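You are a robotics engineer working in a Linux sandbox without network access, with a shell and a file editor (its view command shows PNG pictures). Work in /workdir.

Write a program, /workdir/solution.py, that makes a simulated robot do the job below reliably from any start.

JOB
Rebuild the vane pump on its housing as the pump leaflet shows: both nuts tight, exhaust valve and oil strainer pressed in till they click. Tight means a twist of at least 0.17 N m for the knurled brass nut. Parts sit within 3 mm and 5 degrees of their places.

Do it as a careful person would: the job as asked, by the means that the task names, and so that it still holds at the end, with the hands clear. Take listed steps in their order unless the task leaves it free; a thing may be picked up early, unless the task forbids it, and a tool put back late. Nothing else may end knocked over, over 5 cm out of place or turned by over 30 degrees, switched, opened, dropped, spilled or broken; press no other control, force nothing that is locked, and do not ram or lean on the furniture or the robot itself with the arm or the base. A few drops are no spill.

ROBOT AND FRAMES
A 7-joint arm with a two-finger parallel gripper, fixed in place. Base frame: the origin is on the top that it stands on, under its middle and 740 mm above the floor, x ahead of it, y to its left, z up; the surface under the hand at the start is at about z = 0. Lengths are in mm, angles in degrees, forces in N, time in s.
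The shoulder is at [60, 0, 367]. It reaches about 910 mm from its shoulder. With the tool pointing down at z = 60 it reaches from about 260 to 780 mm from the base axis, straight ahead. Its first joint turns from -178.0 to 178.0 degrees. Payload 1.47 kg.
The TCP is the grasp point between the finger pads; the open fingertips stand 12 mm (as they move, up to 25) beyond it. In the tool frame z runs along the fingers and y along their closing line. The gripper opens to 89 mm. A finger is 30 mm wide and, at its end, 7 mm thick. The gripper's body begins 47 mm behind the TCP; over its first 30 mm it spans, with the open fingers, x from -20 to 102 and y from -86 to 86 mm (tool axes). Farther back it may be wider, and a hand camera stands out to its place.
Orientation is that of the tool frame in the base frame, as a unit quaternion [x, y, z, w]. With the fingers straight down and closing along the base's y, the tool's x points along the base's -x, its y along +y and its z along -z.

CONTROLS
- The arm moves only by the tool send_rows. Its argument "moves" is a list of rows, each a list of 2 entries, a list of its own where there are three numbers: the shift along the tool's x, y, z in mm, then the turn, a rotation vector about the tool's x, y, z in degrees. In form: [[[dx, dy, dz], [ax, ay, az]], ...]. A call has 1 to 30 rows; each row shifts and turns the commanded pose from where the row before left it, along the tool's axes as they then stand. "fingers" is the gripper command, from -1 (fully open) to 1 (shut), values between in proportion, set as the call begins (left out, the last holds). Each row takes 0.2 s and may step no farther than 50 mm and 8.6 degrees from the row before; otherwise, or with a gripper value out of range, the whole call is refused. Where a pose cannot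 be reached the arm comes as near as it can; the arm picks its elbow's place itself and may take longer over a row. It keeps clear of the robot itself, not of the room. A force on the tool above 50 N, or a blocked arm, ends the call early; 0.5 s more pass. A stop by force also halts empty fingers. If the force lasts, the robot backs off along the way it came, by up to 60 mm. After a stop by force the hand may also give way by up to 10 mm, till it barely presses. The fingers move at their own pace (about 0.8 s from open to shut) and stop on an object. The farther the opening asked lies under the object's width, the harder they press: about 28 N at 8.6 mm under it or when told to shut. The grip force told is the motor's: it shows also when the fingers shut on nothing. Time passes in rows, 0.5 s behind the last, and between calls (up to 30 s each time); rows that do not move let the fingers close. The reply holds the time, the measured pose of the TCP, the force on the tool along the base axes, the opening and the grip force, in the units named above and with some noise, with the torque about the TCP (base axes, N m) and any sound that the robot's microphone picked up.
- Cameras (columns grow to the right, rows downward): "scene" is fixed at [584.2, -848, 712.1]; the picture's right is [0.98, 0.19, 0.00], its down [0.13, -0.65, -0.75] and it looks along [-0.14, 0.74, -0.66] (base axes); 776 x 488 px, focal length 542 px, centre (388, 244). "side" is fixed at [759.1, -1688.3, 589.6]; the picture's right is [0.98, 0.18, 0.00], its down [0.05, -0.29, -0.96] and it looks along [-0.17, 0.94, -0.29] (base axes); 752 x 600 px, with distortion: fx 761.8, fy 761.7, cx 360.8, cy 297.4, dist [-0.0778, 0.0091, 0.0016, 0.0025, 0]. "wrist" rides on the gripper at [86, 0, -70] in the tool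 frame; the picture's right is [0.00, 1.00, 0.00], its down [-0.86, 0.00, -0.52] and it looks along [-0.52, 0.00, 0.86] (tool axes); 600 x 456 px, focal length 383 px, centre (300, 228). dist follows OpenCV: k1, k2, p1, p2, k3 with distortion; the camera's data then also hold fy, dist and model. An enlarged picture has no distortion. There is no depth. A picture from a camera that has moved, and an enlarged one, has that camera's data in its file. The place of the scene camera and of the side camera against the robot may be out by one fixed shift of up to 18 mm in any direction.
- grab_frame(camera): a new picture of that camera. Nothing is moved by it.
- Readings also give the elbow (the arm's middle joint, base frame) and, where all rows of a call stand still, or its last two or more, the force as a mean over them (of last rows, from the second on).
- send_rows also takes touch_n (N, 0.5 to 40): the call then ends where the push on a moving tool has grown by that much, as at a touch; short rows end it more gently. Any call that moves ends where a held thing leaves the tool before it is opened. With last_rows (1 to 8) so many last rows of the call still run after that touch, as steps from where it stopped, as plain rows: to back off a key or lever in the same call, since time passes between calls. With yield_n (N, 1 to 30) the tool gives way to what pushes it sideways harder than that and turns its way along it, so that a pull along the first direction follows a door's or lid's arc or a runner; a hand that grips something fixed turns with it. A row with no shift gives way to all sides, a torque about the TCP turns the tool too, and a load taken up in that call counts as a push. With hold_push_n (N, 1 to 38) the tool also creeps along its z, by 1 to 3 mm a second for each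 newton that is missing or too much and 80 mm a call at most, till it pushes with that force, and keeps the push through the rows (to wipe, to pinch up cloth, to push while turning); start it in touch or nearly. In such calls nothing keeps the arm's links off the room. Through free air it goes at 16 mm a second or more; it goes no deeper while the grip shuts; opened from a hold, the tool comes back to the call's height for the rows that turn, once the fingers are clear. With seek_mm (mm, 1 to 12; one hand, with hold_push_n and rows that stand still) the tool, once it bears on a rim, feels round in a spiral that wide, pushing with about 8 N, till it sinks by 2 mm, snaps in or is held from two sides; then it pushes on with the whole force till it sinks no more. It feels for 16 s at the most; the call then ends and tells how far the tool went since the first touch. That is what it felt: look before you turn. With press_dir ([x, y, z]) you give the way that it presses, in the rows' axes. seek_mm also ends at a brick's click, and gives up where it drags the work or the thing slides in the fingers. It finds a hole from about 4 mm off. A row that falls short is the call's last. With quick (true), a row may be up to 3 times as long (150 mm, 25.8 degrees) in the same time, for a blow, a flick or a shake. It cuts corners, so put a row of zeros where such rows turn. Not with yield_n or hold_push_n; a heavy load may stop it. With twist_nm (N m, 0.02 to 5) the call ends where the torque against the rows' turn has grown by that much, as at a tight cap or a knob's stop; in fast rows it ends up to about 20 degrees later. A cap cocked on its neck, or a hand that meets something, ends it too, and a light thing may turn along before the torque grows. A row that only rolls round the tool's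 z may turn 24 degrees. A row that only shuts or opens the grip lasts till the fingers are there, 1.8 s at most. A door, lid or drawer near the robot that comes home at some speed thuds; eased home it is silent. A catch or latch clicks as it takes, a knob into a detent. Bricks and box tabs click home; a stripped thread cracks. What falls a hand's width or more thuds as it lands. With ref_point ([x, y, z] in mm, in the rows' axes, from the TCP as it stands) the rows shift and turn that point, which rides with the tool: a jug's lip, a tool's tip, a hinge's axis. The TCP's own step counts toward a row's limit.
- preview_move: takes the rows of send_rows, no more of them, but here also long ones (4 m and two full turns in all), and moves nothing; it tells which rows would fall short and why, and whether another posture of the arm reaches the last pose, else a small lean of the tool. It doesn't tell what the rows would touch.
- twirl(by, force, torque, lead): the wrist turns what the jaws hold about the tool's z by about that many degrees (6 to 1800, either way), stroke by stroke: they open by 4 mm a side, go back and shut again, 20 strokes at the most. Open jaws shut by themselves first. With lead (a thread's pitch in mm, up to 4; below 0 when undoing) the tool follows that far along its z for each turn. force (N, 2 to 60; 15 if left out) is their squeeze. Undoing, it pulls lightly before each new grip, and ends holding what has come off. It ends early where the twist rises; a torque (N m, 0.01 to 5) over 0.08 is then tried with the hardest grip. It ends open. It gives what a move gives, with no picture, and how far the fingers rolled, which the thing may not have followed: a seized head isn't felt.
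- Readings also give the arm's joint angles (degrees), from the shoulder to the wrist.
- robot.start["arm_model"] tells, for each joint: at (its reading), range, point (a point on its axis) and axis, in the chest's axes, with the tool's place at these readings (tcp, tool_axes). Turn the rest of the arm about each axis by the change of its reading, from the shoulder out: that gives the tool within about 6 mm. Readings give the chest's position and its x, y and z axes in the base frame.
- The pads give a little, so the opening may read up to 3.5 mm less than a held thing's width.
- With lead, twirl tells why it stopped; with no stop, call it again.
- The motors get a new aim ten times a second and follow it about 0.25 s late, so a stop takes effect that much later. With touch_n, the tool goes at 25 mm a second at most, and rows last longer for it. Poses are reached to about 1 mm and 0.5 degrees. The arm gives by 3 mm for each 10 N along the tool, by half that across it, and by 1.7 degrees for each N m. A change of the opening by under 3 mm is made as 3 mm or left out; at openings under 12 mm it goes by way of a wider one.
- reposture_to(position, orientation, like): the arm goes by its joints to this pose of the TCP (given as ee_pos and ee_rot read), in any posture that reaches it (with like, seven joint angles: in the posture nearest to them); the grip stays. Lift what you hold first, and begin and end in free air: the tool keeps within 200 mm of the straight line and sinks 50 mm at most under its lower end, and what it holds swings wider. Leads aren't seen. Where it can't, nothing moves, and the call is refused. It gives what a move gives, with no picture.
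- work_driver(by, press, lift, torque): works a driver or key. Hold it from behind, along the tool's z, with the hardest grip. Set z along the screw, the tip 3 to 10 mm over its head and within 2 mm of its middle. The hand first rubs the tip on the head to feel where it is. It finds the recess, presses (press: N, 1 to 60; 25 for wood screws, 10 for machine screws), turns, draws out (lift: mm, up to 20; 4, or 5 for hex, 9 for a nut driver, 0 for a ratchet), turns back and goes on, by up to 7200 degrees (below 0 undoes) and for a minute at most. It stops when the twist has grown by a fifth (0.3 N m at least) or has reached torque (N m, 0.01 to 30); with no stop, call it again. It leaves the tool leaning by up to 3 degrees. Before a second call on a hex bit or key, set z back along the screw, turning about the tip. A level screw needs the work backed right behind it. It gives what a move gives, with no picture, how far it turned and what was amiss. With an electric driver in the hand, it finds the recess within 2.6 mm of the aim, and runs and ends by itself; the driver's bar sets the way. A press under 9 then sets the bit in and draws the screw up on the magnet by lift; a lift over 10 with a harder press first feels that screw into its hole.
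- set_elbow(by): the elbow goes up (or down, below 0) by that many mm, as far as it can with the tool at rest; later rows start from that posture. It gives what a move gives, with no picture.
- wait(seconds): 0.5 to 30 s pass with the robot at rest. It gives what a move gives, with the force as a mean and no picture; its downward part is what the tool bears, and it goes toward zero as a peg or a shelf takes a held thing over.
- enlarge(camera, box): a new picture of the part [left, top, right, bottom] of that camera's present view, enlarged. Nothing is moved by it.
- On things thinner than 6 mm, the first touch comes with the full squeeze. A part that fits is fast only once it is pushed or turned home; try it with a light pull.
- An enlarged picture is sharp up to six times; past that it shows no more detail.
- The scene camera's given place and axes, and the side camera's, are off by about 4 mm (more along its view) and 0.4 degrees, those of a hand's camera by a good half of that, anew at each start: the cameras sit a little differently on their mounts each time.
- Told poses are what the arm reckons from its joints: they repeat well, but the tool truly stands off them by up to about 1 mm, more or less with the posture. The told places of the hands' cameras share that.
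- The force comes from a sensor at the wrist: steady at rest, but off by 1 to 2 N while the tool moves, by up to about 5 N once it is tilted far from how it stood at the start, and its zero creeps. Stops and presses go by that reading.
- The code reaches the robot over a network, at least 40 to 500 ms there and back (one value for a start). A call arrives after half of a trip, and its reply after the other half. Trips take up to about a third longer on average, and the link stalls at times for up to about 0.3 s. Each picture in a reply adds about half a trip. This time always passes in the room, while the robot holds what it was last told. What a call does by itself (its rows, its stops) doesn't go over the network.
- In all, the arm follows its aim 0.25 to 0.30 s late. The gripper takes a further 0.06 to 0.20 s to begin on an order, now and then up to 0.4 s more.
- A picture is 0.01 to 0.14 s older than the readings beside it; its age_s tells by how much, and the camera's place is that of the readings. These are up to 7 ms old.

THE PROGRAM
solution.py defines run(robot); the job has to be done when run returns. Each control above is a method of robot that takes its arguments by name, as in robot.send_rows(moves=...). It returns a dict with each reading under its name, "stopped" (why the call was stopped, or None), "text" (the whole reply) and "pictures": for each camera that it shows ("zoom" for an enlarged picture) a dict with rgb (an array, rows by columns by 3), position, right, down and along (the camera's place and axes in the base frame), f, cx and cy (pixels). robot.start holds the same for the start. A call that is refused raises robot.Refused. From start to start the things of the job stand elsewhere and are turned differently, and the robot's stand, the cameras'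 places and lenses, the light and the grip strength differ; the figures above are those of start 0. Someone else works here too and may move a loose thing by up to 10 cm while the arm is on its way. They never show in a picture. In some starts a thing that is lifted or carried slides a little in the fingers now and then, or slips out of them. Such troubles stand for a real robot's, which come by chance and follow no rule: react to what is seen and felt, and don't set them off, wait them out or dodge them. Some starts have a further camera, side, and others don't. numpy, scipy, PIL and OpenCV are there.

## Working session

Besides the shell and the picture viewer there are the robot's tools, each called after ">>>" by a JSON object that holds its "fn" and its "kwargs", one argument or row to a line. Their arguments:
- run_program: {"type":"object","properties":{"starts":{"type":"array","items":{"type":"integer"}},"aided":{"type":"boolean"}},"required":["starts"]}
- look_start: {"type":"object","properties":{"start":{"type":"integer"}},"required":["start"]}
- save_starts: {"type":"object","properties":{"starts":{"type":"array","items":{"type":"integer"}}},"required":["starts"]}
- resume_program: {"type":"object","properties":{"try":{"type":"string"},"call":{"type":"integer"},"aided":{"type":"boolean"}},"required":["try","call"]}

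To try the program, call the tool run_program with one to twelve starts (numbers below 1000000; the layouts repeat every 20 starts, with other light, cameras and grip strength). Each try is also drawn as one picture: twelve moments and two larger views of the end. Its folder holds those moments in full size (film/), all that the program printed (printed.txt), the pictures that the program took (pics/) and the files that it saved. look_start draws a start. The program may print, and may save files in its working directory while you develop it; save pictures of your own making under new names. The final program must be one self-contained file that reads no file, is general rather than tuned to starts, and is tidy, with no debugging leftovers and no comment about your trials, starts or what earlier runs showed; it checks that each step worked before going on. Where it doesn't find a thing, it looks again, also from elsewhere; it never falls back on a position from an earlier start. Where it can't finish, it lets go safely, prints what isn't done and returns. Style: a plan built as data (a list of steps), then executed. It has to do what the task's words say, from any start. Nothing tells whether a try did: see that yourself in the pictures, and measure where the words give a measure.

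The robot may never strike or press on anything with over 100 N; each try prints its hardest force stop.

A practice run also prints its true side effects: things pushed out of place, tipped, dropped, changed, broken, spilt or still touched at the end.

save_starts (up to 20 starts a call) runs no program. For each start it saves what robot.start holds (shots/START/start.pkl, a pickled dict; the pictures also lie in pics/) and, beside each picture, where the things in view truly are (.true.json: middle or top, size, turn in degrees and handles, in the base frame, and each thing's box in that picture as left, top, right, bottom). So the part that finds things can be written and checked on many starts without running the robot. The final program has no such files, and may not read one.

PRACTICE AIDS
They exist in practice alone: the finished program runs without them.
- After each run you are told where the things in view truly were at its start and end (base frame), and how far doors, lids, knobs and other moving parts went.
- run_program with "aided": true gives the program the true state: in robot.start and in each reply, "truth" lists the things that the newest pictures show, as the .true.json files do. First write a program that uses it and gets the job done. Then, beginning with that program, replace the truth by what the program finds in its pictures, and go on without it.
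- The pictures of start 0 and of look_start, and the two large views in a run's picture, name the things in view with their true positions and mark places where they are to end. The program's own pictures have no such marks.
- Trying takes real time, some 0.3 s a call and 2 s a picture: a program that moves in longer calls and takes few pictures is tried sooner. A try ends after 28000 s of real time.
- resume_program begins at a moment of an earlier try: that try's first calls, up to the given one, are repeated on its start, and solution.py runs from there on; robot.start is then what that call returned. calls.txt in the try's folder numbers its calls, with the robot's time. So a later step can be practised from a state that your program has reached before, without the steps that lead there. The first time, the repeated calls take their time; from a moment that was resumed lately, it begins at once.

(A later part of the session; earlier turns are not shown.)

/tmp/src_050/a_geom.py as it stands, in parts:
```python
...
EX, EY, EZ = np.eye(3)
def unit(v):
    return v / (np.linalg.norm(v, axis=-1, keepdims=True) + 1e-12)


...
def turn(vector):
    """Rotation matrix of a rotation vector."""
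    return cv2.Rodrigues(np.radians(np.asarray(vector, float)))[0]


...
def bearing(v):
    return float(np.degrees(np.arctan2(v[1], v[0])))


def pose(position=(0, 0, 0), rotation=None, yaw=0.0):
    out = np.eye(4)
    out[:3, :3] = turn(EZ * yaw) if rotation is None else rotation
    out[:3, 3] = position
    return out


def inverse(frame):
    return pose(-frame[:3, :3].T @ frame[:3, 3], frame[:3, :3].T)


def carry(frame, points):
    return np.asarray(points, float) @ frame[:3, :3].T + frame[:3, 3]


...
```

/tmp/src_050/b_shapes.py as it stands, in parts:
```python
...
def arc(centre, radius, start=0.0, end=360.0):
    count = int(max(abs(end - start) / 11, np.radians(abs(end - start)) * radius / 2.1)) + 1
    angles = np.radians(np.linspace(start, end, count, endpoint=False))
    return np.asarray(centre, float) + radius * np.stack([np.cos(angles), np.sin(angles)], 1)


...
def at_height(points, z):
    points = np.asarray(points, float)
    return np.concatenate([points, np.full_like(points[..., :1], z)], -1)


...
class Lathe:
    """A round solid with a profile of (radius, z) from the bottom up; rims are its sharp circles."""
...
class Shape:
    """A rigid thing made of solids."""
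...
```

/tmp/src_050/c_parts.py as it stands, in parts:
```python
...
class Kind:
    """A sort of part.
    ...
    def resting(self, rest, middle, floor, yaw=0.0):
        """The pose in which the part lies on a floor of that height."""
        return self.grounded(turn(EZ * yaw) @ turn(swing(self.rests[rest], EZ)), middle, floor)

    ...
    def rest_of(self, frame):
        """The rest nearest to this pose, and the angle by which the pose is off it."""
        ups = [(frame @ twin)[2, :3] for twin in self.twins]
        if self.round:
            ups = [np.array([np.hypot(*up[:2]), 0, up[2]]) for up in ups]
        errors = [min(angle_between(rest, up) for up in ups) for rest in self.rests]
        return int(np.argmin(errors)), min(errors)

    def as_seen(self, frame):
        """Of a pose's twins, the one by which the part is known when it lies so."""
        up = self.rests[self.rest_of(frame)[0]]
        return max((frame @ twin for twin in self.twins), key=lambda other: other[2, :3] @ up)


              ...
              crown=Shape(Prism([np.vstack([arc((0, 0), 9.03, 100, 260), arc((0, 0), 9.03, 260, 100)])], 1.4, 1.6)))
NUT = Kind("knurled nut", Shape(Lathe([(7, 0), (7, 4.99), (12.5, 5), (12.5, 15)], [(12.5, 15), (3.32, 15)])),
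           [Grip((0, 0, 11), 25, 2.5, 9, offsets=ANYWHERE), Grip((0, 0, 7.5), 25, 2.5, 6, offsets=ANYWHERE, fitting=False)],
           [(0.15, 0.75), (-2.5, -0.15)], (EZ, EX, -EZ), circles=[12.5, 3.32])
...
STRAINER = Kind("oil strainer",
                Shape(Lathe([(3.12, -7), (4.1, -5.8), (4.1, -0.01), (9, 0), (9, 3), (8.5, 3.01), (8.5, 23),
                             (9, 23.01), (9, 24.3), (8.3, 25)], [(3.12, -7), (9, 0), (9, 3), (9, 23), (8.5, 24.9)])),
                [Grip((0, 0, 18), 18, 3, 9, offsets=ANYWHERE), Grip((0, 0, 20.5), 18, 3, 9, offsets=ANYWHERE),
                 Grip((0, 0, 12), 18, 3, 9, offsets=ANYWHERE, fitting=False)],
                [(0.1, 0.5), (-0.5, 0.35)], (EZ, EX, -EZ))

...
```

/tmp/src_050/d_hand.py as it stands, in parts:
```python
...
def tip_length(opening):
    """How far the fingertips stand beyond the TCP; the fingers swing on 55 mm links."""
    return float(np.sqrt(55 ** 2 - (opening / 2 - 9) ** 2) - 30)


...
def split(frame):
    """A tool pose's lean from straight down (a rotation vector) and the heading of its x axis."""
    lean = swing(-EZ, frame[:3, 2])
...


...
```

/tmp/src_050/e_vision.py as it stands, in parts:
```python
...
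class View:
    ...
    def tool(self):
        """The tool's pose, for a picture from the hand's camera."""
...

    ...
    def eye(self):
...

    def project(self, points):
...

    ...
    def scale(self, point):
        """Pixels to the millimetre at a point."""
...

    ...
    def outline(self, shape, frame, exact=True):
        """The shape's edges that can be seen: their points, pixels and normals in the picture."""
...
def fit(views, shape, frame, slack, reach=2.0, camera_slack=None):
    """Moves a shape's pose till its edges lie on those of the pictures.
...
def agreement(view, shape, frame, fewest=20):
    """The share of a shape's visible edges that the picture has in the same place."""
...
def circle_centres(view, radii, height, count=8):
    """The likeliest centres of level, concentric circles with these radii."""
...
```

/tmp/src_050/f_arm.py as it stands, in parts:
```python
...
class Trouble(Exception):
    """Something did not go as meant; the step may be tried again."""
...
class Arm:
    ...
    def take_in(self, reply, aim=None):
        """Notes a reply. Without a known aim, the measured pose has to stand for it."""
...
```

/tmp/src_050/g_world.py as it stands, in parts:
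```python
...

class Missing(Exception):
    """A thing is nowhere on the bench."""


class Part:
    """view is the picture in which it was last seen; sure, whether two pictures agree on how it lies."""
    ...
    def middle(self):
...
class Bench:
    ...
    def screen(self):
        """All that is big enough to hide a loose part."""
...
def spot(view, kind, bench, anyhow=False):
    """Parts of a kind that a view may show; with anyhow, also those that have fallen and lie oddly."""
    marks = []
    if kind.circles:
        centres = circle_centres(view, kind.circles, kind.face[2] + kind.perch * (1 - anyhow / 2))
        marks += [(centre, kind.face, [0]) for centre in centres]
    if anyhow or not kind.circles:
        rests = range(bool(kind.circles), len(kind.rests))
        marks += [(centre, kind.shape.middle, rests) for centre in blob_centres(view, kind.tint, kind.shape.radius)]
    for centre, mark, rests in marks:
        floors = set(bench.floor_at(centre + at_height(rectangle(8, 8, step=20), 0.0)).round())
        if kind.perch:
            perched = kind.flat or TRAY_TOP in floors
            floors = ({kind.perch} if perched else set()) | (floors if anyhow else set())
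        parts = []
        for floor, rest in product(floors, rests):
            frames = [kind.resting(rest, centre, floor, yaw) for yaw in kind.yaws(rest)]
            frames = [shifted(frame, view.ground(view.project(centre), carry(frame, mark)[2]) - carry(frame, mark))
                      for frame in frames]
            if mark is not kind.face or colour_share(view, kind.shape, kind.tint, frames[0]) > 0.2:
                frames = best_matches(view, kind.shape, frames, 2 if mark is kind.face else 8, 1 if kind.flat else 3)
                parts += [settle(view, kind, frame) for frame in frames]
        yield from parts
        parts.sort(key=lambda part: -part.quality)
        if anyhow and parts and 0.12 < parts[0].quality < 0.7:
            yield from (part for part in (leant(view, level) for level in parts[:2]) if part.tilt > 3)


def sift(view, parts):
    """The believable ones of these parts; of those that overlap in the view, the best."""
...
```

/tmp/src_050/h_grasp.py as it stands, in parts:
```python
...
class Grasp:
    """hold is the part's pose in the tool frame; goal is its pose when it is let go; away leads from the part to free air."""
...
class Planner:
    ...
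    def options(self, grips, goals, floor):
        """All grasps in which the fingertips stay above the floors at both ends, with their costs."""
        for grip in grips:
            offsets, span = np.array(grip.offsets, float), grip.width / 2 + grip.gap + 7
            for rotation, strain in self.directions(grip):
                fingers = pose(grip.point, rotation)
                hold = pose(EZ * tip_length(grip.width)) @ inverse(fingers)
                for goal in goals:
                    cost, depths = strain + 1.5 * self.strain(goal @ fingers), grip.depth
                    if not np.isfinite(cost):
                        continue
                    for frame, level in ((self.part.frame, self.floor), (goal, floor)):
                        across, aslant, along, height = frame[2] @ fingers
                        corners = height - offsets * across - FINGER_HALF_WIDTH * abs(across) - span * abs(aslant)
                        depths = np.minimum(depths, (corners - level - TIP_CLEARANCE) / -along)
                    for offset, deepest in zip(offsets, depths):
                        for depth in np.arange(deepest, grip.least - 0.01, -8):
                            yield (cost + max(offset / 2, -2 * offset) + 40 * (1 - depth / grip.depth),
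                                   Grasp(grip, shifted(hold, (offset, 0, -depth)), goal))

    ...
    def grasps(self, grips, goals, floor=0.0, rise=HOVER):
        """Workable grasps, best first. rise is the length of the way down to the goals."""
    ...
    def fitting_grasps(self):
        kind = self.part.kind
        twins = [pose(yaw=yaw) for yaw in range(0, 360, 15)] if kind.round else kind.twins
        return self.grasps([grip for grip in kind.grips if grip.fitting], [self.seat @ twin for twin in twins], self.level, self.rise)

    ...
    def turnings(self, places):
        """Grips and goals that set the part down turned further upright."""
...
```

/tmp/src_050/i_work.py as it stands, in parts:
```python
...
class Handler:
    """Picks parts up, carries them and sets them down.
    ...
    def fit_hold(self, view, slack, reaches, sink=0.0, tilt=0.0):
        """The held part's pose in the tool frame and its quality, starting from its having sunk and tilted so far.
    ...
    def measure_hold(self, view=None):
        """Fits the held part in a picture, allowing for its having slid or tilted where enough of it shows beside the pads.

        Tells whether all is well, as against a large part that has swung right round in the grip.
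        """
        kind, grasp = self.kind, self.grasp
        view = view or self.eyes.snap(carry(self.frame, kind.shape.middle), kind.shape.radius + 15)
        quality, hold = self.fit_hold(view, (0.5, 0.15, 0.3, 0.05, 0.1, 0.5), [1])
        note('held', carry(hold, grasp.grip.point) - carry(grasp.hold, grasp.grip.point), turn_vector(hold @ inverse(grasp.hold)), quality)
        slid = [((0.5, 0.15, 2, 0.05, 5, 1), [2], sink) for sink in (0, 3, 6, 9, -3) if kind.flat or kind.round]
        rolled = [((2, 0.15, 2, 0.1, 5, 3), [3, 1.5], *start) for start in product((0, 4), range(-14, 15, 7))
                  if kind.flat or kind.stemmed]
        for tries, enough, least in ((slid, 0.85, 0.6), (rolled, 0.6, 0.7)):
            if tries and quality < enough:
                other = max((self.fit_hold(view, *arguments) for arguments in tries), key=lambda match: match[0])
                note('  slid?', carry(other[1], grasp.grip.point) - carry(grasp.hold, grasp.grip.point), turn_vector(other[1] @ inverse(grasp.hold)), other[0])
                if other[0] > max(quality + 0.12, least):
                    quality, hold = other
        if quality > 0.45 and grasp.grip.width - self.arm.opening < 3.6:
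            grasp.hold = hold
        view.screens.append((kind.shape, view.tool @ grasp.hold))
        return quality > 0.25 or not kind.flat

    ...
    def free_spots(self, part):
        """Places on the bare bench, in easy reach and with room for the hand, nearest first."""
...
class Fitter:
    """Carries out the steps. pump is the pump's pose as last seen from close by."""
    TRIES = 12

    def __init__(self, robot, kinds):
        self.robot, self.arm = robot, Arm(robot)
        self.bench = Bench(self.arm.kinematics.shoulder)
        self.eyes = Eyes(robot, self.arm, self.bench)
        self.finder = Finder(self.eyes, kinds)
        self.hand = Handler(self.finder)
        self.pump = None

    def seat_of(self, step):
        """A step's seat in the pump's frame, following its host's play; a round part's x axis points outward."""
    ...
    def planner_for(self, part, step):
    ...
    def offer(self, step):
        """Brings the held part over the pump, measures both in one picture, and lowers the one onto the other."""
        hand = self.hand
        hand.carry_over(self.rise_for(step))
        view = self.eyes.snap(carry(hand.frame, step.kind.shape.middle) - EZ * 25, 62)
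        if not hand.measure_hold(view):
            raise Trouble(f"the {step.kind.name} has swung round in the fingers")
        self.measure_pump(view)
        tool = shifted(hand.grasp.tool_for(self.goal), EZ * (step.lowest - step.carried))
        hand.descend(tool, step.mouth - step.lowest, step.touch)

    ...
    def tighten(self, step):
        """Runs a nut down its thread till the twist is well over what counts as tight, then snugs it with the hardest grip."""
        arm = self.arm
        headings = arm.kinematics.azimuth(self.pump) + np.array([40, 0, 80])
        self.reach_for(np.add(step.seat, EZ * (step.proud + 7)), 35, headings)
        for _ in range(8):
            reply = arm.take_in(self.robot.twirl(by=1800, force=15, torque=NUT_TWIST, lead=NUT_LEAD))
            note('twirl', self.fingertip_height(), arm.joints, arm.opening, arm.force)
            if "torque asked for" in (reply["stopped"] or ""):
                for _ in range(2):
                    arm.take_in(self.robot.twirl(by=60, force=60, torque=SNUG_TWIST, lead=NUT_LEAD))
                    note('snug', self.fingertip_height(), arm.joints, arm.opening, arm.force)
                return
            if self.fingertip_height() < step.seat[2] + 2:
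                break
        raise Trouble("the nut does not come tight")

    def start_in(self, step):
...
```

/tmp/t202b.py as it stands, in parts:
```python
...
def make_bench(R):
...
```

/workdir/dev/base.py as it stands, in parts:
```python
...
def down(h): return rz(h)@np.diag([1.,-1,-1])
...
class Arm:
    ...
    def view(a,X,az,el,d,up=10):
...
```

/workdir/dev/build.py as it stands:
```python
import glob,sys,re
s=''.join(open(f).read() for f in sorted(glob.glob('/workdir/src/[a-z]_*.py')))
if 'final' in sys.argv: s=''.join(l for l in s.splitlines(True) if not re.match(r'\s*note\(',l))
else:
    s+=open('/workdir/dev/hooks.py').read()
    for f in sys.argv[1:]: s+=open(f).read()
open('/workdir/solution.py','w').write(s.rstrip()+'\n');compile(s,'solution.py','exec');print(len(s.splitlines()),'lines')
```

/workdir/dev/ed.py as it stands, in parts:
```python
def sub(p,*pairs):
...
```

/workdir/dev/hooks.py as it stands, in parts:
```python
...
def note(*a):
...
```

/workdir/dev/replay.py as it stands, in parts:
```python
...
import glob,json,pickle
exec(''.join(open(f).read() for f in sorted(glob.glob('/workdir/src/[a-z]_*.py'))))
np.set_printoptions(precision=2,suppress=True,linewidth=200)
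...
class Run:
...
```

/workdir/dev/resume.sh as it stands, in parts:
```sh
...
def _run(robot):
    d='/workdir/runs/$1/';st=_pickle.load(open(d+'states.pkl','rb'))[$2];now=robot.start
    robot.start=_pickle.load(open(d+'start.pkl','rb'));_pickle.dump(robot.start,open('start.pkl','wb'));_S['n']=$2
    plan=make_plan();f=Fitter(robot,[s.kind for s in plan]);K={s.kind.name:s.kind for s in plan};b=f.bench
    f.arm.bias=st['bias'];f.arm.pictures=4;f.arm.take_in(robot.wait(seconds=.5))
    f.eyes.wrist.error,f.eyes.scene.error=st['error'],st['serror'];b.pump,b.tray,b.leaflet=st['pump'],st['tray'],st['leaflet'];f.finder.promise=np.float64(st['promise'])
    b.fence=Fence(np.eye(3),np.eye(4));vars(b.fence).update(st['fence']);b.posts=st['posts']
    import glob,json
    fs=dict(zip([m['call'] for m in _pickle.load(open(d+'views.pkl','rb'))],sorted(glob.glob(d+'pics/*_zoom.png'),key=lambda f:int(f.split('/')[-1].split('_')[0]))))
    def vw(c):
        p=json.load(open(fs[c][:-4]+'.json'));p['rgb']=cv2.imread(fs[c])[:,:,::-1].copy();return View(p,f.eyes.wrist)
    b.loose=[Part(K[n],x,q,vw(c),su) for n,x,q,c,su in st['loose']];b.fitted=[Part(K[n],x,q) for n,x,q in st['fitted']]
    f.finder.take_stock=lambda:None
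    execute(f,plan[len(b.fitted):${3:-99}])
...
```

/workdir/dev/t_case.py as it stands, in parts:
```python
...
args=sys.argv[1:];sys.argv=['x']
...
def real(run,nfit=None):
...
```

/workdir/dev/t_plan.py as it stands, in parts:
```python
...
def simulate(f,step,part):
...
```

```bash
cd /workdir && grep -n "def simulate" -A28 dev/t_plan.py; cat > /tmp/t_s.py <<'EOF'
exec(open('/workdir/dev/t_case.py').read().split("if __name__=='__main__':\n  for i in eval(args")[0])
for run,n,rest,xy in eval(args[0]):
    f,plan=real(run,n);b=f.bench;step=plan[n];K=step.kind
    b.loose=[p for p in b.loose if p.kind is not K];part=Part(K,K.resting(rest,xy,0,0));b.loose.append(part);t=time.time()
    pl=f.planner_for(part,step);places=list(islice(f.hand.free_spots(part),6))
    print(run,K.name,rest,xy,'places',[p[:2].round().tolist() for p in places],'turn',[len(pl.grasps(*c)) for c in pl.turnings(places)])
    print('   ',simulate(f,step,part),f'{time.time()-t:.0f}s',flush=True)
EOF
timeout 500 python3 /tmp/t_s.py "[('016_start42',15,2,(250,400)),('016_start42',15,2,(132,408)),('016_start42',14,2,(520,150))]"
```

```text
28:def simulate(f,step,part):
29-    b=f.bench;out=[]
30-    for n in range(5):
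31-        P=f.planner_for(part,step);g=P.fitting_grasps()
32-        if g: out.append(f'fit({tilt(g[0].tool_for(part.frame))},{tilt(g[0].tool_for(g[0].goal))},x{carry(g[0].hold,g[0].grip.point)[0]:.0f})');break
33-        g=P.staging_grasps(list(islice(f.hand.free_spots(part),6)))
34-        if not g:
35-            t=time.time();g=list(islice(P.shoves(),1))
36-            if not g: out.append('FAIL');break
37-            out.append(f'{"drag" if g[0].grip is DRAG else "push"}({tilt(g[0].tool_for(part.frame))},a{np.linalg.norm(g[0].away):.0f},{(g[0].goal-part.frame)[:2,3].round()},{time.time()-t:.0f}s)');part.frame=g[0].goal;continue
38-        out.append(f'stage{part.kind.rest_of(g[0].goal)[0]}({tilt(g[0].tool_for(part.frame))},{tilt(g[0].tool_for(g[0].goal))},w{g[0].grip.width:.0f})');part.frame=part.kind.as_seen(part.kind.grounded(g[0].goal[:3,:3],carry(g[0].goal,part.kind.shape.middle),0.))
39-    else: out.append('LOOP')
40-    return out
41-if __name__=='__main__':
42-  for i in eval(sys.argv[1]):
43-    f,plan=setup(i);b=f.bench;t=time.time();o=[]
44-    if len(sys.argv)>2:
45-        rng=np.random.default_rng(i+100*int(sys.argv[2]))
46-        for p in b.loose:
47-            if p.kind not in(SEAL,WASHER,BROWN_VANE): p.frame=p.kind.grounded(turn(EZ*rng.uniform(0,360))@p.frame[:3,:3],p.middle,p.floor)
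48-    for step in plan:
49-        part=f.finder.known(step.kind)
50-        if step.kind is STRAINER and f.finder.known(VALVE):
51-            v=f.finder.known(VALVE);b.loose.remove(v);part=Part(STRAINER,STRAINER.resting(1,v.middle,0,37*i));b.loose.append(part)
52-        if part is not None:
53-            r=round(np.linalg.norm(part.middle[:2]-(60,0)));res=simulate(f,step,part);b.loose.remove(part)
54-            if step.kind is STRAINER: b.loose.append(v)
55-            if not(len(res)==1 and res[0].startswith(('fit(0,0','fit(8,8'))): o.append(f"{step.kind.name}@{r}:{'>'.join(res)}")
56-        b.fitted.append(Part(step.kind,b.pump@pose(step.seat)))
016_start42 oil strainer 2 (250, 400) places [[324.0, 396.0], [-54.0, 408.0], [96.0, 468.0], [-150.0, 354.0], [540.0, 84.0], [474.0, -18.0]] turn [0, 0, 0, 0, 0, 0, 0, 0, 0, 0, 0, 0]
    ['stage2(0,0,w18)', 'stage1(24,66,w18)', 'fit(32,58,x8)'] 14s
016_start42 oil strainer 2 (132, 408) places [[-54.0, 408.0], [96.0, 468.0], [-150.0, 354.0], [324.0, 396.0], [528.0, 72.0], [474.0, -24.0]] turn [0, 0, 0, 0, 0, 0, 0, 0, 0, 0, 0, 0]
    ['stage2(0,0,w18)', 'stage1(24,66,w18)', 'fit(48,42,x-11)'] 23s
016_start42 knurled nut 2 (520, 150) places [[540.0, 90.0], [498.0, -12.0], [612.0, 6.0], [324.0, 396.0], [396.0, -54.0], [420.0, 138.0]] turn [0, 0, 0, 0, 0, 0, 0, 0, 0, 0, 0, 0, 0, 0, 0, 0, 0, 0, 16, 16, 17, 7, 14, 10]
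    ['stage1(64,26,w25)', 'fit(56,34,x-4)'] 7s
```

```bash
cd /workdir
grep -n "^class Lathe" -A58 src/b_shapes.py; cat > /tmp/t196.py <<'EOF'
exec(open('/tmp/t202b.py').read().split("if __name__")[0])
R=Run('051_start196');b=make_bench(R)
for c,op in ((396,35),(413,35),(416,35),(434,35),(437,35),(440,35),(443,35)):
    v=R.view(c,op)
    ps=sorted(spot(v,NUT,b,True),key=lambda p:-p.quality)
    print(c,[(p.rest,round(p.tilt),p.middle.round().tolist(),round(float(p.quality),2)) for p in ps[:4]])
EOF
python3 /tmp/t196.py
```

```text
110:class Lathe:
111-    """A round solid with a profile of (radius, z) from the bottom up; rims are its sharp circles."""
112-
113-    def __init__(self, profile, rims=(), centre=(0, 0), flanks=True):
114-        self.profile = np.array(profile, float)
115-        self.centre = np.array([*centre, 0.0])
116-        self.flanks = flanks
117-        self.rims = []
118-        for radius, z in rims:
119-            ring = arc((0, 0), radius)
120-            self.rims.append((at_height(ring + centre, z), at_height(unit(ring[:, ::-1] * (-1, 1)), 0.0)))
121-
122-    def edges(self, eye):
123-        edges = list(self.rims)
124-        eye = eye - self.centre
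125-        for (r0, z0), (r1, z1) in zip(self.profile, self.profile[1:]):
126-            if not self.flanks or z1 - z0 < 0.9:
127-                continue
128-            cosine = (r0 + (r1 - r0) / (z1 - z0) * (eye[2] - z0)) / (np.hypot(*eye[:2]) + 1e-9)
129-            if abs(cosine) > 0.97:
130-                continue
131-            count = min(int((z1 - z0) / 0.93) + 1, 16)
132-            part = (np.arange(count)[:, None] + 0.5) / count
133-            for side in (-1, 1):
134-                way = polar(1, bearing(eye) + side * np.degrees(np.arccos(cosine)))
135-                a, b = np.array([*(r0 * way), z0]), np.array([*(r1 * way), z1])
136-                edges.append((self.centre + a + part * (b - a), np.tile(unit(b - a), (count, 1))))
137-        return join_edges(edges)
138-
139-    def inside(self, points):
140-        local = points - self.centre
141-        radius = np.interp(local[..., 2], self.profile[:, 1], self.profile[:, 0], 0, 0)
142-        ends = (local[..., 2] > self.profile[0, 1] + 0.05) & (local[..., 2] < self.profile[-1, 1] - 0.05)
143-        return ends & (np.hypot(local[..., 0], local[..., 1]) < radius - 0.1)
144-
145-    def skin(self):
146-        rings = np.vstack([line(a, b, 5.0) for a, b in zip(self.profile, self.profile[1:])] + [self.profile[-1]])
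147-        return np.vstack([at_height(arc(self.centre[:2], r), z) for r, z in rings])
148-
149-
150-class Placed:
151-    """A solid in a pose of its own."""
152-
153-    def __init__(self, solid, frame):
154-        self.solid, self.frame, self.back = solid, frame, inverse(frame)
155-
156-    def edges(self, eye):
157-        points, tangents = self.solid.edges(carry(self.back, eye))
158-        return carry(self.frame, points), tangents @ self.frame[:3, :3].T
159-
160-    def inside(self, points):
161-        return self.solid.inside(carry(self.back, points))
162-
163-    def skin(self):
164-        return carry(self.frame, self.solid.skin())
165-
166-
167-class Shape:
168-    """A rigid thing made of solids."""
396 [(0, 0, [350.0, 6.0, 8.0], 0.84), (2, 9, [350.0, 4.0, 10.0], 0.5), (2, 0, [350.0, 3.0, 7.0], 0.47), (1, 0, [346.0, 10.0, 12.0], 0.44)]
413 [(0, 0, [563.0, 5.0, 8.0], 0.95), (2, 0, [561.0, 5.0, 8.0], 0.6), (2, 8, [562.0, 5.0, 10.0], 0.54), (1, 0, [567.0, 0.0, 12.0], 0.53)]
416 [(0, 0, [563.0, 5.0, 8.0], 0.81), (2, 9, [564.0, 7.0, 10.0], 0.56), (1, 0, [561.0, 4.0, 12.0], 0.49), (2, 0, [564.0, 8.0, 8.0], 0.49)]
434 [(0, 17, [517.0, -88.0, 9.0], 0.72), (1, 0, [440.0, -34.0, 47.0], 0.68), (0, 18, [520.0, -84.0, 17.0], 0.67), (0, 0, [518.0, -87.0, 15.0], 0.66)]
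437 [(0, 0, [518.0, -87.0, 16.0], 0.64), (0, 0, [514.0, -85.0, 8.0], 0.35), (0, 12, [470.0, -121.0, 17.0], 0.18), (0, 0, [467.0, -123.0, 16.0], 0.16)]
440 [(0, 0, [518.0, -87.0, 15.0], 0.63), (0, 0, [517.0, -86.0, 8.0], 0.55), (0, 13, [470.0, -121.0, 17.0], 0.18), (0, 0, [484.0, -123.0, 42.0], 0.18)]
443 [(0, 0, [515.0, -85.0, 8.0], 0.46), (0, 0, [522.0, -88.0, 15.0], 0.4), (0, 0, [531.0, -89.0, 15.0], 0.24), (0, 0, [525.0, -88.0, 7.0], 0.24)]
```

```bash
cd /workdir && cat > /tmp/e52.py <<'EOF'
exec(open('/workdir/dev/ed.py').read())
sub('c_parts.py',
('''NUT = Kind("knurled nut", Shape(Lathe([(7, 0), (7, 4.99), (12.5, 5), (12.5, 15)], [(12.5, 15), (3.32, 15)])),
''','''NUT = Kind("knurled nut", Shape(Lathe([(7, 0), (7, 4.99), (12.5, 5), (12.5, 15)], [(12.5, 15), (3.32, 15)],
                                      under=[(12.5, 5), (7, 0), (3.32, 0)])),
'''),
('''[(0.1, 0.5), (-0.5, 0.35)], (EZ, EX, -EZ))''','''[(0.1, 0.55), (-1.1, 0.35)], (EZ, EX, -EZ))'''),
('''        """Of a pose's twins, the one by which the part is known when it lies so."""
        up = self.rests[self.rest_of(frame)[0]]
        return max((frame @ twin for twin in self.twins), key=lambda other: other[2, :3] @ up)
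''','''        """Of the poses that look the same as this one, the one by which the part is known when it lies so."""
        up = self.rests[self.rest_of(frame)[0]]
        frame = max((frame @ twin for twin in self.twins), key=lambda other: other[2, :3] @ up)
        return frame @ pose(yaw=bearing(frame[2, :3])) if self.round and abs(up[2]) < 0.99 else frame
'''))
sub('b_shapes.py',
('''    """A round solid with a profile of (radius, z) from the bottom up; rims are its sharp circles."""

    def __init__(self, profile, rims=(), centre=(0, 0), flanks=True):
''','''    """A round solid with a profile of (radius, z) from the bottom up.

    rims are its sharp circles; under are those that count only where it is seen from below.
    """

    def __init__(self, profile, rims=(), centre=(0, 0), flanks=True, under=()):
'''),
('''        self.rims = []
        for radius, z in rims:
            ring = arc((0, 0), radius)
            self.rims.append((at_height(ring + centre, z), at_height(unit(ring[:, ::-1] * (-1, 1)), 0.0)))

    def edges(self, eye):
        edges = list(self.rims)
''','''        self.rims, self.under = ([self.rim(*circle) for circle in circles] for circles in (rims, under))

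    def rim(self, radius, z):
        ring = arc((0, 0), radius)
        return at_height(ring, z) + self.centre, at_height(unit(ring[:, ::-1] * (-1, 1)), 0.0)

    def edges(self, eye):
        edges = self.rims + (self.under if eye[2] < self.profile[0, 1] else [])
'''))
sub('g_world.py',
('''    marks = []
    if kind.circles:
        centres = circle_centres(view, kind.circles, kind.face[2] + kind.perch * (1 - anyhow / 2))
        marks += [(centre, kind.face, [0]) for centre in centres]
    if anyhow or not kind.circles:
        rests = range(bool(kind.circles), len(kind.rests))
''','''    marks = []
    if kind.circles:
        centres = circle_centres(view, kind.circles, kind.face[2] + kind.perch * (1 - anyhow / 2))
        marks += [(centre, kind.face, [0]) for centre in centres]
        if anyhow and kind.rests[-1][2] < 0:
            marks += [(centre, kind.shape.middle, [len(kind.rests) - 1]) for centre in centres[:3]]
    if anyhow or not kind.circles:
        rests = range(bool(kind.circles) or kind.stemmed, len(kind.rests))
'''))
sub('h_grasp.py',
('''        kind = self.part.kind
        return [kind.resting(rest, place, drop, yaw) @ twin for yaw in range(0, 360, 20) for twin in kind.twins]
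''','''        """The part's poses in a rest at a place; a round part that stands on end may be laid on any of its sides."""
        kind = self.part.kind
        on_end = kind.round and abs(kind.rests[self.part.rest][2]) > 0.99 > abs(kind.rests[rest][2])
        twins = [pose(yaw=yaw) for yaw in range(0, 360, 30)] if on_end else kind.twins
        return [kind.resting(rest, place, drop, yaw) @ twin for yaw in range(0, 360, 20) for twin in twins]
'''),
('''        for grip in grips:
            offsets, span = np.array(grip.offsets, float), grip.width / 2 + grip.gap + 7
''','''        goals = np.array(goals).reshape(-1, 4, 4)
        for grip in grips:
            offsets, span = np.array(grip.offsets, float), grip.width / 2 + grip.gap + 7
'''),
('''                for goal in goals:
                    cost, depths''','''                for goal in goals[abs(goals[:, 2, :3] @ rotation[:, 1]) <= 0.1]:
                    cost, depths'''))
EOF
python3 /tmp/e52.py; grep -n "\.rims" src/*.py; python3 /tmp/t196.py; python3 /tmp/t202b.py | grep -v true | cut -c1-230 | sed 's/np.float64//g; s/array//g'; timeout 400 python3 /tmp/t_s.py "[('016_start42',15,2,(250,400)),('016_start42',15,2,(132,408)),('016_start42',14,2,(520,150)),('016_start42',16,3,(520,150))]" | sed 's/places.*turn/turn/'
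```

```text
src/b_shapes.py:120:        self.rims, self.under = ([self.rim(*circle) for circle in circles] for circles in (rims, under))
src/b_shapes.py:127:        edges = self.rims + (self.under if eye[2] < self.profile[0, 1] else [])
396 [(0, 0, [350.0, 6.0, 8.0], 0.84), (1, 0, [346.0, 10.0, 12.0], 0.44), (2, 0, [350.0, 6.0, 8.0], 0.37), (2, 0, [350.0, 6.0, 8.0], 0.37)]
413 [(0, 0, [563.0, 5.0, 8.0], 0.95), (1, 0, [543.0, 67.0, 13.0], 0.61), (1, 0, [567.0, 0.0, 12.0], 0.53), (1, 0, [567.0, 9.0, 12.0], 0.42)]
416 [(0, 0, [563.0, 5.0, 8.0], 0.81), (1, 0, [557.0, 4.0, 12.0], 0.51), (2, 0, [563.0, 5.0, 8.0], 0.43), (2, 0, [563.0, 5.0, 8.0], 0.43)]
434 [(2, 0, [516.0, -90.0, 8.0], 0.81), (2, 0, [518.0, -87.0, 15.0], 0.8), (0, 17, [517.0, -88.0, 9.0], 0.72), (1, 0, [440.0, -34.0, 47.0], 0.68)]
437 [(2, 0, [518.0, -87.0, 16.0], 0.69), (0, 0, [518.0, -87.0, 16.0], 0.64), (2, 0, [515.0, -86.0, 8.0], 0.41), (0, 0, [514.0, -85.0, 8.0], 0.35)]
440 [(2, 0, [518.0, -87.0, 16.0], 0.68), (0, 0, [518.0, -87.0, 15.0], 0.63), (0, 0, [517.0, -86.0, 8.0], 0.55), (2, 0, [515.0, -85.0, 8.0], 0.43)]
443 [(2, 0, [518.0, -86.0, 16.0], 0.7), (2, 0, [518.0, -86.0, 16.0], 0.7), (0, 0, [515.0, -85.0, 8.0], 0.46), (0, 0, [522.0, -88.0, 15.0], 0.4)]
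844 blobs [([130., 407.])] [(2, 0, ([132., 408.,  16.]), 0.88, 0.88, (0.88)), (1, 0, ([132., 408.,   9.]), 0.28, 0.28, (0.86))]
847 blobs [([129., 407.]), ([-52., 384.]), ([  2., 233.]), ([336., 284.])] [(2, 0, ([131., 408.,  16.]), 0.77, 0.77, (0.92)), (1, 0, ([129., 408.,   9.]), 0.53, 0.53, (0.83))]
857 blobs [([126., 410.]), ([107., 257.]), ([162., 104.])] [(2, 0, ([131., 409.,  16.]), 0.7, 0.7, (0.79)), (1, 0, ([122., 411.,   9.]), 0.7, 0.7, (0.91))]
860 blobs [([131., 405.])] [(2, 0, ([132., 408.,  16.]), 0.93, 0.93, (0.88)), (1, 0, ([131., 405.,   9.]), 0.32, 0.32, (0.73))]
960 blobs [([130., 409.]), ([ 12., 626.])] [(2, 0, ([132., 408.,  16.]), 0.78, 0.78, (0.92)), (1, 0, ([132., 408.,   9.]), 0.44, 0.44, (0.9))]
990 blobs [([150., 240.]), ([ 52., 297.]), ([201., 472.]), ([131., 408.])] [(2, 0, ([132., 408.,  16.]), 0.94, 0.94, (1.0)), (1, 0, ([129., 415.,   9.]), 0.39, 0.39, (0.6))]
993 blobs [([131., 410.])] [(2, 0, ([132., 408.,  16.]), 0.84, 0.84, (0.86)), (1, 0, ([132., 408.,   9.]), 0.25, 0.25, (0.87))]
1071 blobs [([132., 405.])] [(2, 0, ([132., 408.,  16.]), 0.82, 0.82, (0.97)), (1, 0, ([132., 410.,   9.]), 0.34, 0.34, (0.7))]
1074 blobs [([130., 407.])] [(2, 0, ([132., 408.,  16.]), 0.89, 0.89, (0.87)), (1, 0, ([130., 407.,   9.]), 0.22, 0.22, (0.73))]
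016_start42 oil strainer 2 (250, 400) turn [0, 0, 0, 0, 0, 0, 14, 16, 16, 12, 28, 28]
    ['stage1(64,26,w18)', 'fit(56,34,x-11)'] 17s
016_start42 oil strainer 2 (132, 408) turn [0, 0, 0, 0, 0, 0, 16, 16, 12, 14, 29, 28]
    ['stage1(64,26,w18)', 'fit(40,50,x-8)'] 25s
016_start42 knurled nut 2 (520, 150) turn [0, 0, 0, 0, 0, 0, 0, 0, 0, 0, 0, 0, 0, 0, 0, 0, 0, 0, 16, 16, 17, 7, 14, 10]
    ['stage1(64,26,w25)', 'fit(56,34,x-4)'] 14s
016_start42 exhaust valve 3 (520, 150) turn [0, 0, 0, 0, 0, 0, 0, 0, 0, 0, 0, 0, 60, 60, 60, 60, 59, 60, 60, 60, 60, 60, 60, 60]
    ['stage2(64,10,w20)', 'stage1(64,0,w20)', 'fit(40,2,x0)'] 15s
```

```bash
cd /workdir && cat > /tmp/t196b.py <<'EOF'
exec(open('/tmp/t202b.py').read().split("if __name__")[0])
R=Run('051_start196');b=make_bench(R);ims=[]
vs=[R.view(c,35) for c in (437,440,443)]
fr=NUT.resting(2,(518,-86.5),8,0)
for r in (3,2,1): fr=fit(vs,NUT.shape,fr,(2,2,2,8,8,0.1),r)
print(fr[:3,3],fr[:3,2],[round(agreement(v,NUT.shape,fr),2) for v in vs])
def crop(v,f,items):
    px=v.project(carry(f,NUT.shape.middle));h=int(20*v.scale(f[:3,3]));im=cv2.resize(cv2.getRectSubPix(v.rgb[:,:,::-1].copy(),(2*h,2*h),tuple(map(float,px))),(320,320))
    for s,g,col in items:
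        for p in v.outline(s,g)[1]: cv2.circle(im,tuple(np.rint((p-px)*160/h+160).astype(int).tolist()),1,col,-1)
    return im
for v in vs: ims.append(crop(v,fr,[(NUT.shape,fr,(255,0,255))]))
v=R.view(450,24.5);best=None
for flip in (0,180):
    c=[]
    for x in (0,4,-4):
      for z in (0,3,6,9):
        g=v.tool@pose((x,0,tip_length(25)-z-2))@pose(rotation=turn(EX*(180+flip)))@pose((0,0,-7.5))
        for r in (3,1.5): g=fit([v],NUT.shape,g,(2,2,2,2,2,.1),r)
        c.append((agreement(v,NUT.shape,g),g))
    q,g=max(c,key=lambda m:m[0]);print(flip,q,(inverse(v.tool)@g@pose((0,0,7.5)))[:3,3]);best=g
ims.append(crop(v,best,[(NUT.shape,best,(255,0,255))]))
cv2.imwrite('/workdir/v/m.png',np.hstack(ims))
EOF
python3 /tmp/t196b.py
```

```text
[518.68 -86.85  24.33] [ 0.    0.01 -1.  ] [0.69, 0.68, 0.72]
0 0.5102134943008423 [ 0.5   0.18 21.13]
180 0.7371123433113098 [-5.81 -0.03 19.96]
```

View /workdir/v/m.png

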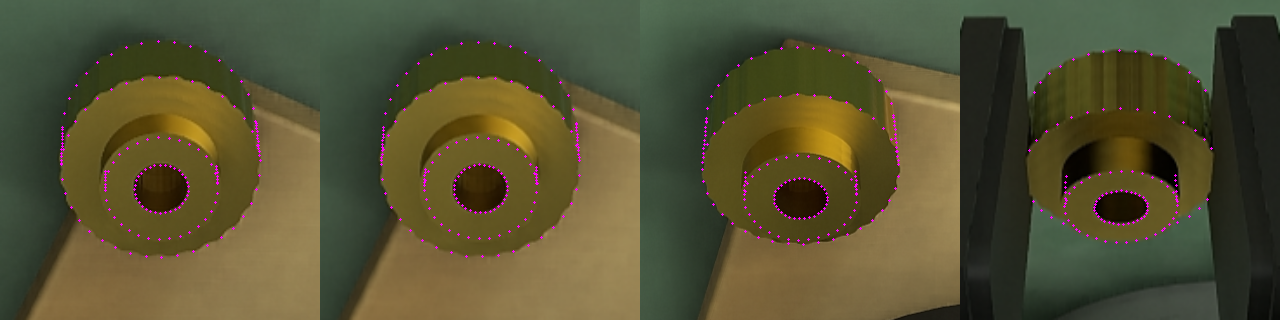

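```bash
cd /workdir && cat > /tmp/t196c.py <<'EOF'
exec(open('/tmp/t202b.py').read().split("if __name__")[0])
R=Run('051_start196')
vs=[R.view(c,35) for c in (434,437,440,443)];ups=[(R.view(c,35),xy) for c,xy in ((396,(350,6)),(413,(563,5)),(416,(563,5)))]
for r in (7,7.25,7.5,7.75):
  for under in ([(12.5,5),(r,0),(3.32,0)],[(12.5,5),(r,0),(r,4.95),(3.32,0)],[(12.5,5),(r,4.95),(3.32,0)]):
    S=Shape(Lathe([(r, 0), (r, 4.99), (12.5, 5), (12.5, 15)], [(12.5, 15), (3.32, 15)],under=under))
    out=[]
    for v,xy,fl in [(v,(518.6,-86.8),9) for v in vs]+[(v,xy,z) for v,xy in ups for z in (0,5)]:
        fr=NUT.resting(2,xy,fl,0)
        for q in (3,1.5): fr=fit([v],S,fr,(2,2,.05,0,0,0.1),q)
        out.append(agreement(v,S,fr))
    print(r,len(under),under[1],np.array(out))
EOF
python3 /tmp/t196c.py
```

```text
7 3 (7, 0) [0.8  0.7  0.68 0.74 0.26 0.45 0.34 0.48 0.4  0.45]
7 4 (7, 0) [0.82 0.64 0.62 0.68 0.33 0.4  0.3  0.43 0.36 0.4 ]
7 3 (7, 4.95) [0.88 0.79 0.77 0.84 0.29 0.51 0.37 0.54 0.44 0.52]
7.25 3 (7.25, 0) [0.78 0.84 0.83 0.86 0.26 0.46 0.35 0.48 0.4  0.47]
7.25 4 (7.25, 0) [0.8  0.85 0.83 0.84 0.33 0.41 0.35 0.43 0.36 0.42]
7.25 3 (7.25, 4.95) [0.85 0.91 0.89 0.93 0.29 0.51 0.43 0.54 0.44 0.52]
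7.5 3 (7.5, 0) [0.79 0.88 0.86 0.92 0.26 0.45 0.35 0.48 0.43 0.47]
7.5 4 (7.5, 0) [0.8  0.89 0.86 0.92 0.23 0.4  0.35 0.43 0.38 0.42]
7.5 3 (7.5, 4.95) [0.85 0.91 0.88 0.98 0.29 0.51 0.43 0.54 0.44 0.52]
7.75 3 (7.75, 0) [0.8  0.85 0.8  0.88 0.26 0.46 0.35 0.48 0.4  0.47]
7.75 4 (7.75, 0) [0.8  0.84 0.81 0.87 0.23 0.41 0.35 0.43 0.38 0.42]
7.75 3 (7.75, 4.95) [0.86 0.89 0.86 0.91 0.29 0.51 0.43 0.54 0.47 0.52]
```

```bash
cd /workdir && grep -l "not come tight" runs/*/printed.txt; grep -n "class Trouble" -B1 -A8 src/*.py | cut -d- -f3- | head -14; cat > /tmp/e53.py <<'EOF'
exec(open('/workdir/dev/ed.py').read())
sub('c_parts.py',
('''Lathe([(7, 0), (7, 4.99), (12.5, 5), (12.5, 15)], [(12.5, 15), (3.32, 15)],
                                      under=[(12.5, 5), (7, 0), (3.32, 0)])),
''','''Lathe([(7.5, 0), (7.5, 4.99), (12.5, 5), (12.5, 15)], [(12.5, 15), (3.32, 15)],
                                      under=[(12.5, 5), (7.5, 4.95), (7.5, 0), (3.32, 0)])),
'''))
sub('i_work.py',
('''        Tells whether all is well, as against a large part that has swung right round in the grip.
''','''        Tells whether all is well, as against a large part that has swung right round in the grip, or a nut that is upside down.
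'''),
('''        if quality > 0.45 and grasp.grip.width - self.arm.opening < 3.6:
''','''        if kind is NUT:
            flipped = max(self.fit_hold(view, (2, 0.15, 2, 0.05, 1, 1), [3, 1.5], sink, 180)[0] for sink in (-4, 0, 4))
            note('  flipped?', flipped, quality)
            if flipped > max(quality + 0.12, 0.68):
                return False
        if quality > 0.45 and grasp.grip.width - self.arm.opening < 3.6:
'''),
('''            raise Trouble(f"the {step.kind.name} has swung round in the fingers")
''','''            raise Trouble(f"the {step.kind.name} sits the wrong way in the fingers")
'''),
('''        for _ in range(8):
            reply = arm.take_in(self.robot.twirl(by=1800''','''        for _ in range(4):
            reply = arm.take_in(self.robot.twirl(by=1800'''),
('''        raise Trouble("the nut does not come tight")
''','''        self.vain_runs += 1
        raise (Trouble if self.vain_runs < 2 else Hopeless)("the nut does not come tight")
'''),
('''    """Carries out the steps. pump is the pump's pose as last seen from close by."""
''','''    """Carries out the steps.

    pump is the pump's pose as last seen from close by; vain_runs counts the times that a nut has failed to come tight.
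    """
'''),
('''        self.pump = None

    def seat_of''','''        self.pump, self.vain_runs = None, 0

    def seat_of'''))
sub('g_world.py',('''class Missing(Exception):
    """A thing is nowhere on the bench."""''','''class Hopeless(Exception):
    """Something that another try would not mend, such as a part that is nowhere on the bench."""'''))
import re,glob
for f in glob.glob('/workdir/src/[a-z]_*.py')+glob.glob('/workdir/dev/hooks.py'):
    s=open(f).read()
    if 'Missing' in s: open(f,'w').write(s.replace('Missing','Hopeless'))
EOF
python3 /tmp/e53.py; grep -n "Hopeless" src/*.py | cut -c1-120; python3 /tmp/t196.py | cut -c1-150
cat > /tmp/t_held.py <<'EOF'
exec(open('/workdir/dev/replay.py').read())
from multiprocessing import Pool
from types import SimpleNamespace as NS
def job(name):
    R=Run(name);L=[l.split() for l in open(R.d+'calls.txt')];out=[]
    tw=[int(l[0]) for i,l in enumerate(L) if l[3]=='twirl' and L[i-1][3]!='twirl'][:2 if '196' not in name else 1]
    for t in tw:
        c=max(k for k in R.calls if k<t);v=R.view(c,24.5)
        h=Handler.__new__(Handler);h.kind=NUT;h.arm=NS(opening=24.5);g=NUT.grips[0];res=[]
        rot=v.tool[:3,:3].T
        for x in (0,-4,4,-8,8):
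          for d in (9,5):
            h.grasp=Grasp(g,pose((x,0,tip_length(25)-d),rot)@pose(-g.point),None)
            res.append((h.fit_hold(v,(1,.15,1,.05,.1,.5),[2,1])[0],h.grasp.hold))
        q,hold=max(res,key=lambda m:m[0]);h.grasp=Grasp(g,hold,None)
        fl=max(h.fit_hold(v,(2,0.15,2,0.05,1,1),[3,1.5],s,180)[0] for s in (-4,0,4))
        out.append('%.2f/%.2f'%(q,fl))
    return name[-3:]+' '+' '.join(out)
names=[d.split('/')[-1] for d in sorted(glob.glob('/workdir/runs/051_*')+glob.glob('/workdir/runs/049_start17*'))]
with Pool(2) as p: print(' | '.join(p.map(job,names)))
EOF
timeout 500 python3 /tmp/t_held.py
```

```text
runs/051_start196/printed.txt

src/f_arm.py:3:class Trouble(Exception):
    """Something did not go as meant; the step may be tried again."""


class NoWay(Trouble):
    """There is no clear way to a pose; nothing has moved."""


COMPLIANCE = np.array([0.2, 0.2, 0.35])
src/g_world.py:7:class Hopeless(Exception):
src/g_world.py:428:        raise Hopeless("housing, tray and leaflet are not all to be seen")
src/g_world.py:467:        raise Hopeless(f"no {kind.name} is to be seen")
src/i_work.py:518:        raise (Trouble if self.vain_runs < 2 else Hopeless)("the nut does not come tight")
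src/z_run.py:32:    except (Trouble, Hopeless, fitter.robot.Refused) as trouble:
396 [(0, 0, [350.0, 6.0, 8.0], 0.84), (1, 0, [345.0, 9.0, 12.0], 0.4), (1, 0, [355.0, 9.0, 13.0], 0.39), (2, 0, [350.0, 6.0, 8.0], 0.33)]
413 [(0, 0, [563.0, 5.0, 8.0], 0.95), (1, 0, [543.0, 67.0, 13.0], 0.69), (1, 10, [543.0, 66.0, 13.0], 0.61), (1, 0, [566.0, 0.0, 12.0], 0.51)]
416 [(0, 0, [563.0, 5.0, 8.0], 0.81), (2, 0, [563.0, 5.0, 8.0], 0.38), (2, 0, [563.0, 5.0, 8.0], 0.38), (1, 0, [565.0, 1.0, 12.0], 0.38)]
434 [(2, 0, [516.0, -90.0, 8.0], 0.81), (2, 0, [518.0, -87.0, 15.0], 0.81), (0, 17, [517.0, -88.0, 9.0], 0.72), (1, 0, [440.0, -34.0, 46.0], 0.67)]
437 [(2, 0, [518.0, -87.0, 16.0], 0.89), (0, 0, [518.0, -87.0, 16.0], 0.64), (2, 0, [514.0, -85.0, 8.0], 0.53), (0, 0, [514.0, -85.0, 8.0], 0.35)]
440 [(2, 0, [518.0, -87.0, 16.0], 0.88), (0, 0, [518.0, -87.0, 15.0], 0.63), (0, 0, [517.0, -86.0, 8.0], 0.55), (2, 0, [514.0, -85.0, 8.0], 0.52)]
443 [(2, 0, [518.0, -86.0, 16.0], 0.9), (2, 0, [518.0, -86.0, 16.0], 0.9), (0, 0, [515.0, -85.0, 8.0], 0.46), (0, 0, [522.0, -88.0, 15.0], 0.4)]
172 0.97/0.33 0.97/0.33 | 173 0.97/0.33 0.98/0.31 | 174 0.92/0.36 0.92/0.37 | 175 0.97/0.35 0.98/0.36 | 176 0.98/0.32 0.98/0.33 | 177 0.95/0.33 0.97/0.34 | 178 1.00/0.32 0.97/0.30 | 179 0.98/0.37 0.95/0.37 | 180 0.96/0.33 0.98/0.34 | 192 0.98/0.35 0.95/0.35 | 193 0.97/0.36 0.91/0.33 | 194 0.95/0.34 0.93/0.34 | 195 1.00/0.33 1.00/0.35 | 196 0.65/0.94 | 197 1.00/0.35 0.98/0.32 | 198 1.00/0.34 0.98/0.33 | 199 0.97/0.35 0.97/0.33 | 200 1.00/0.35 0.98/0.34 | 201 0.97/0.35 0.92/0.36 | 202 0.97/0.31 0.93/0.40
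```

```bash
cd /workdir; cat > /tmp/t_str.py <<'EOF'
exec(open('/tmp/t202b.py').read().split("if __name__")[0])
from multiprocessing import Pool
def job(name):
    R=Run(name);b=make_bench(R);L=[l.split() for l in open(R.d+'calls.txt')];out=name[-3:]
    tw=max(int(l[0]) for l in L if l[3]=='twirl')
    cs=R.calls[7:13]+[c for c in R.calls if c>tw][1:4];vs=[R.view(c,60) for c in cs]
    for v in vs: v.screens.append((b.screen(),np.eye(4)))
    for tint in ([(0.1, 0.5), (-0.5, 0.35)],[(0.1, 0.55), (-1.1, 0.35)]):
        STRAINER.tint=np.array(tint);found=[]
        for v in vs:
            for p in sift(v,list(spot(v,STRAINER,b,False))):
                for f in found:
                    if np.linalg.norm(f[0]-p.middle[:2])<12: f[1].append('%d:%.2f'%(p.rest,p.quality));break
                else: found.append((p.middle[:2],['%d:%.2f'%(p.rest,p.quality)]))
        out+='\n   '+' '.join('(%d,%d)%s'%(*f[0],','.join(f[1])) for f in found)
    return out
names=[d.split('/')[-1] for d in sorted(glob.glob('/workdir/runs/051_*')) if d[-3:] not in('196','202','200')]
with Pool(2) as p: print('\n'.join(p.map(job,names)))
EOF
timeout 560 python3 /tmp/t_str.py
```

```text
180
   (480,-465)1:0.96,1:0.88
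   (480,-465)1:0.96,1:0.88
192
   (458,-4)1:0.79,1:0.76,1:0.77,1:0.88,1:0.90
   (458,-4)1:0.78,1:0.76,1:0.77,1:0.88,1:0.90
193
   (719,-169)1:0.74,1:0.81,1:0.96 (-29,-311)2:0.58
   (719,-169)1:0.73,1:0.81,1:0.96 (-29,-311)2:0.58
194
   (421,-341)1:0.72,1:0.87,1:0.96
   (420,-341)1:0.72,1:0.87,1:0.96
195
   (412,-303)1:0.74,1:0.63,1:0.92,1:0.93
   (412,-303)1:0.74,1:0.64,1:0.92,1:0.94
197
   (68,-707)1:0.81,1:0.92,1:0.96
   (68,-707)1:0.81,1:0.92,1:0.97
198
   (336,-338)1:0.71,1:0.82,1:0.84
   (336,-338)1:0.70,1:0.82,1:0.85
199
   (38,-465)1:0.91,1:0.97
   (38,-465)1:0.91,1:0.97
201
   (161,216)1:0.60 (779,-334)1:0.88,1:0.86 (-554,370)1:0.75
   (161,216)1:0.60 (779,-334)1:0.88,1:0.86 (-554,370)1:0.75
```

```bash
cd /workdir && python3 dev/build.py final && python3 dev/lint.py; cp solution.py /tmp/solution_052.py; rm -rf /tmp/src_052; cp -r src /tmp/src_052; grep -c "note(" solution.py
```

```text
2565 lines
unused top ['run']
undefined []
unused local edges 153 {'eye'}
longest [(134, 1567), (134, 1819), (135, 1939), (137, 2126), (141, 2304)]
[]
0
```

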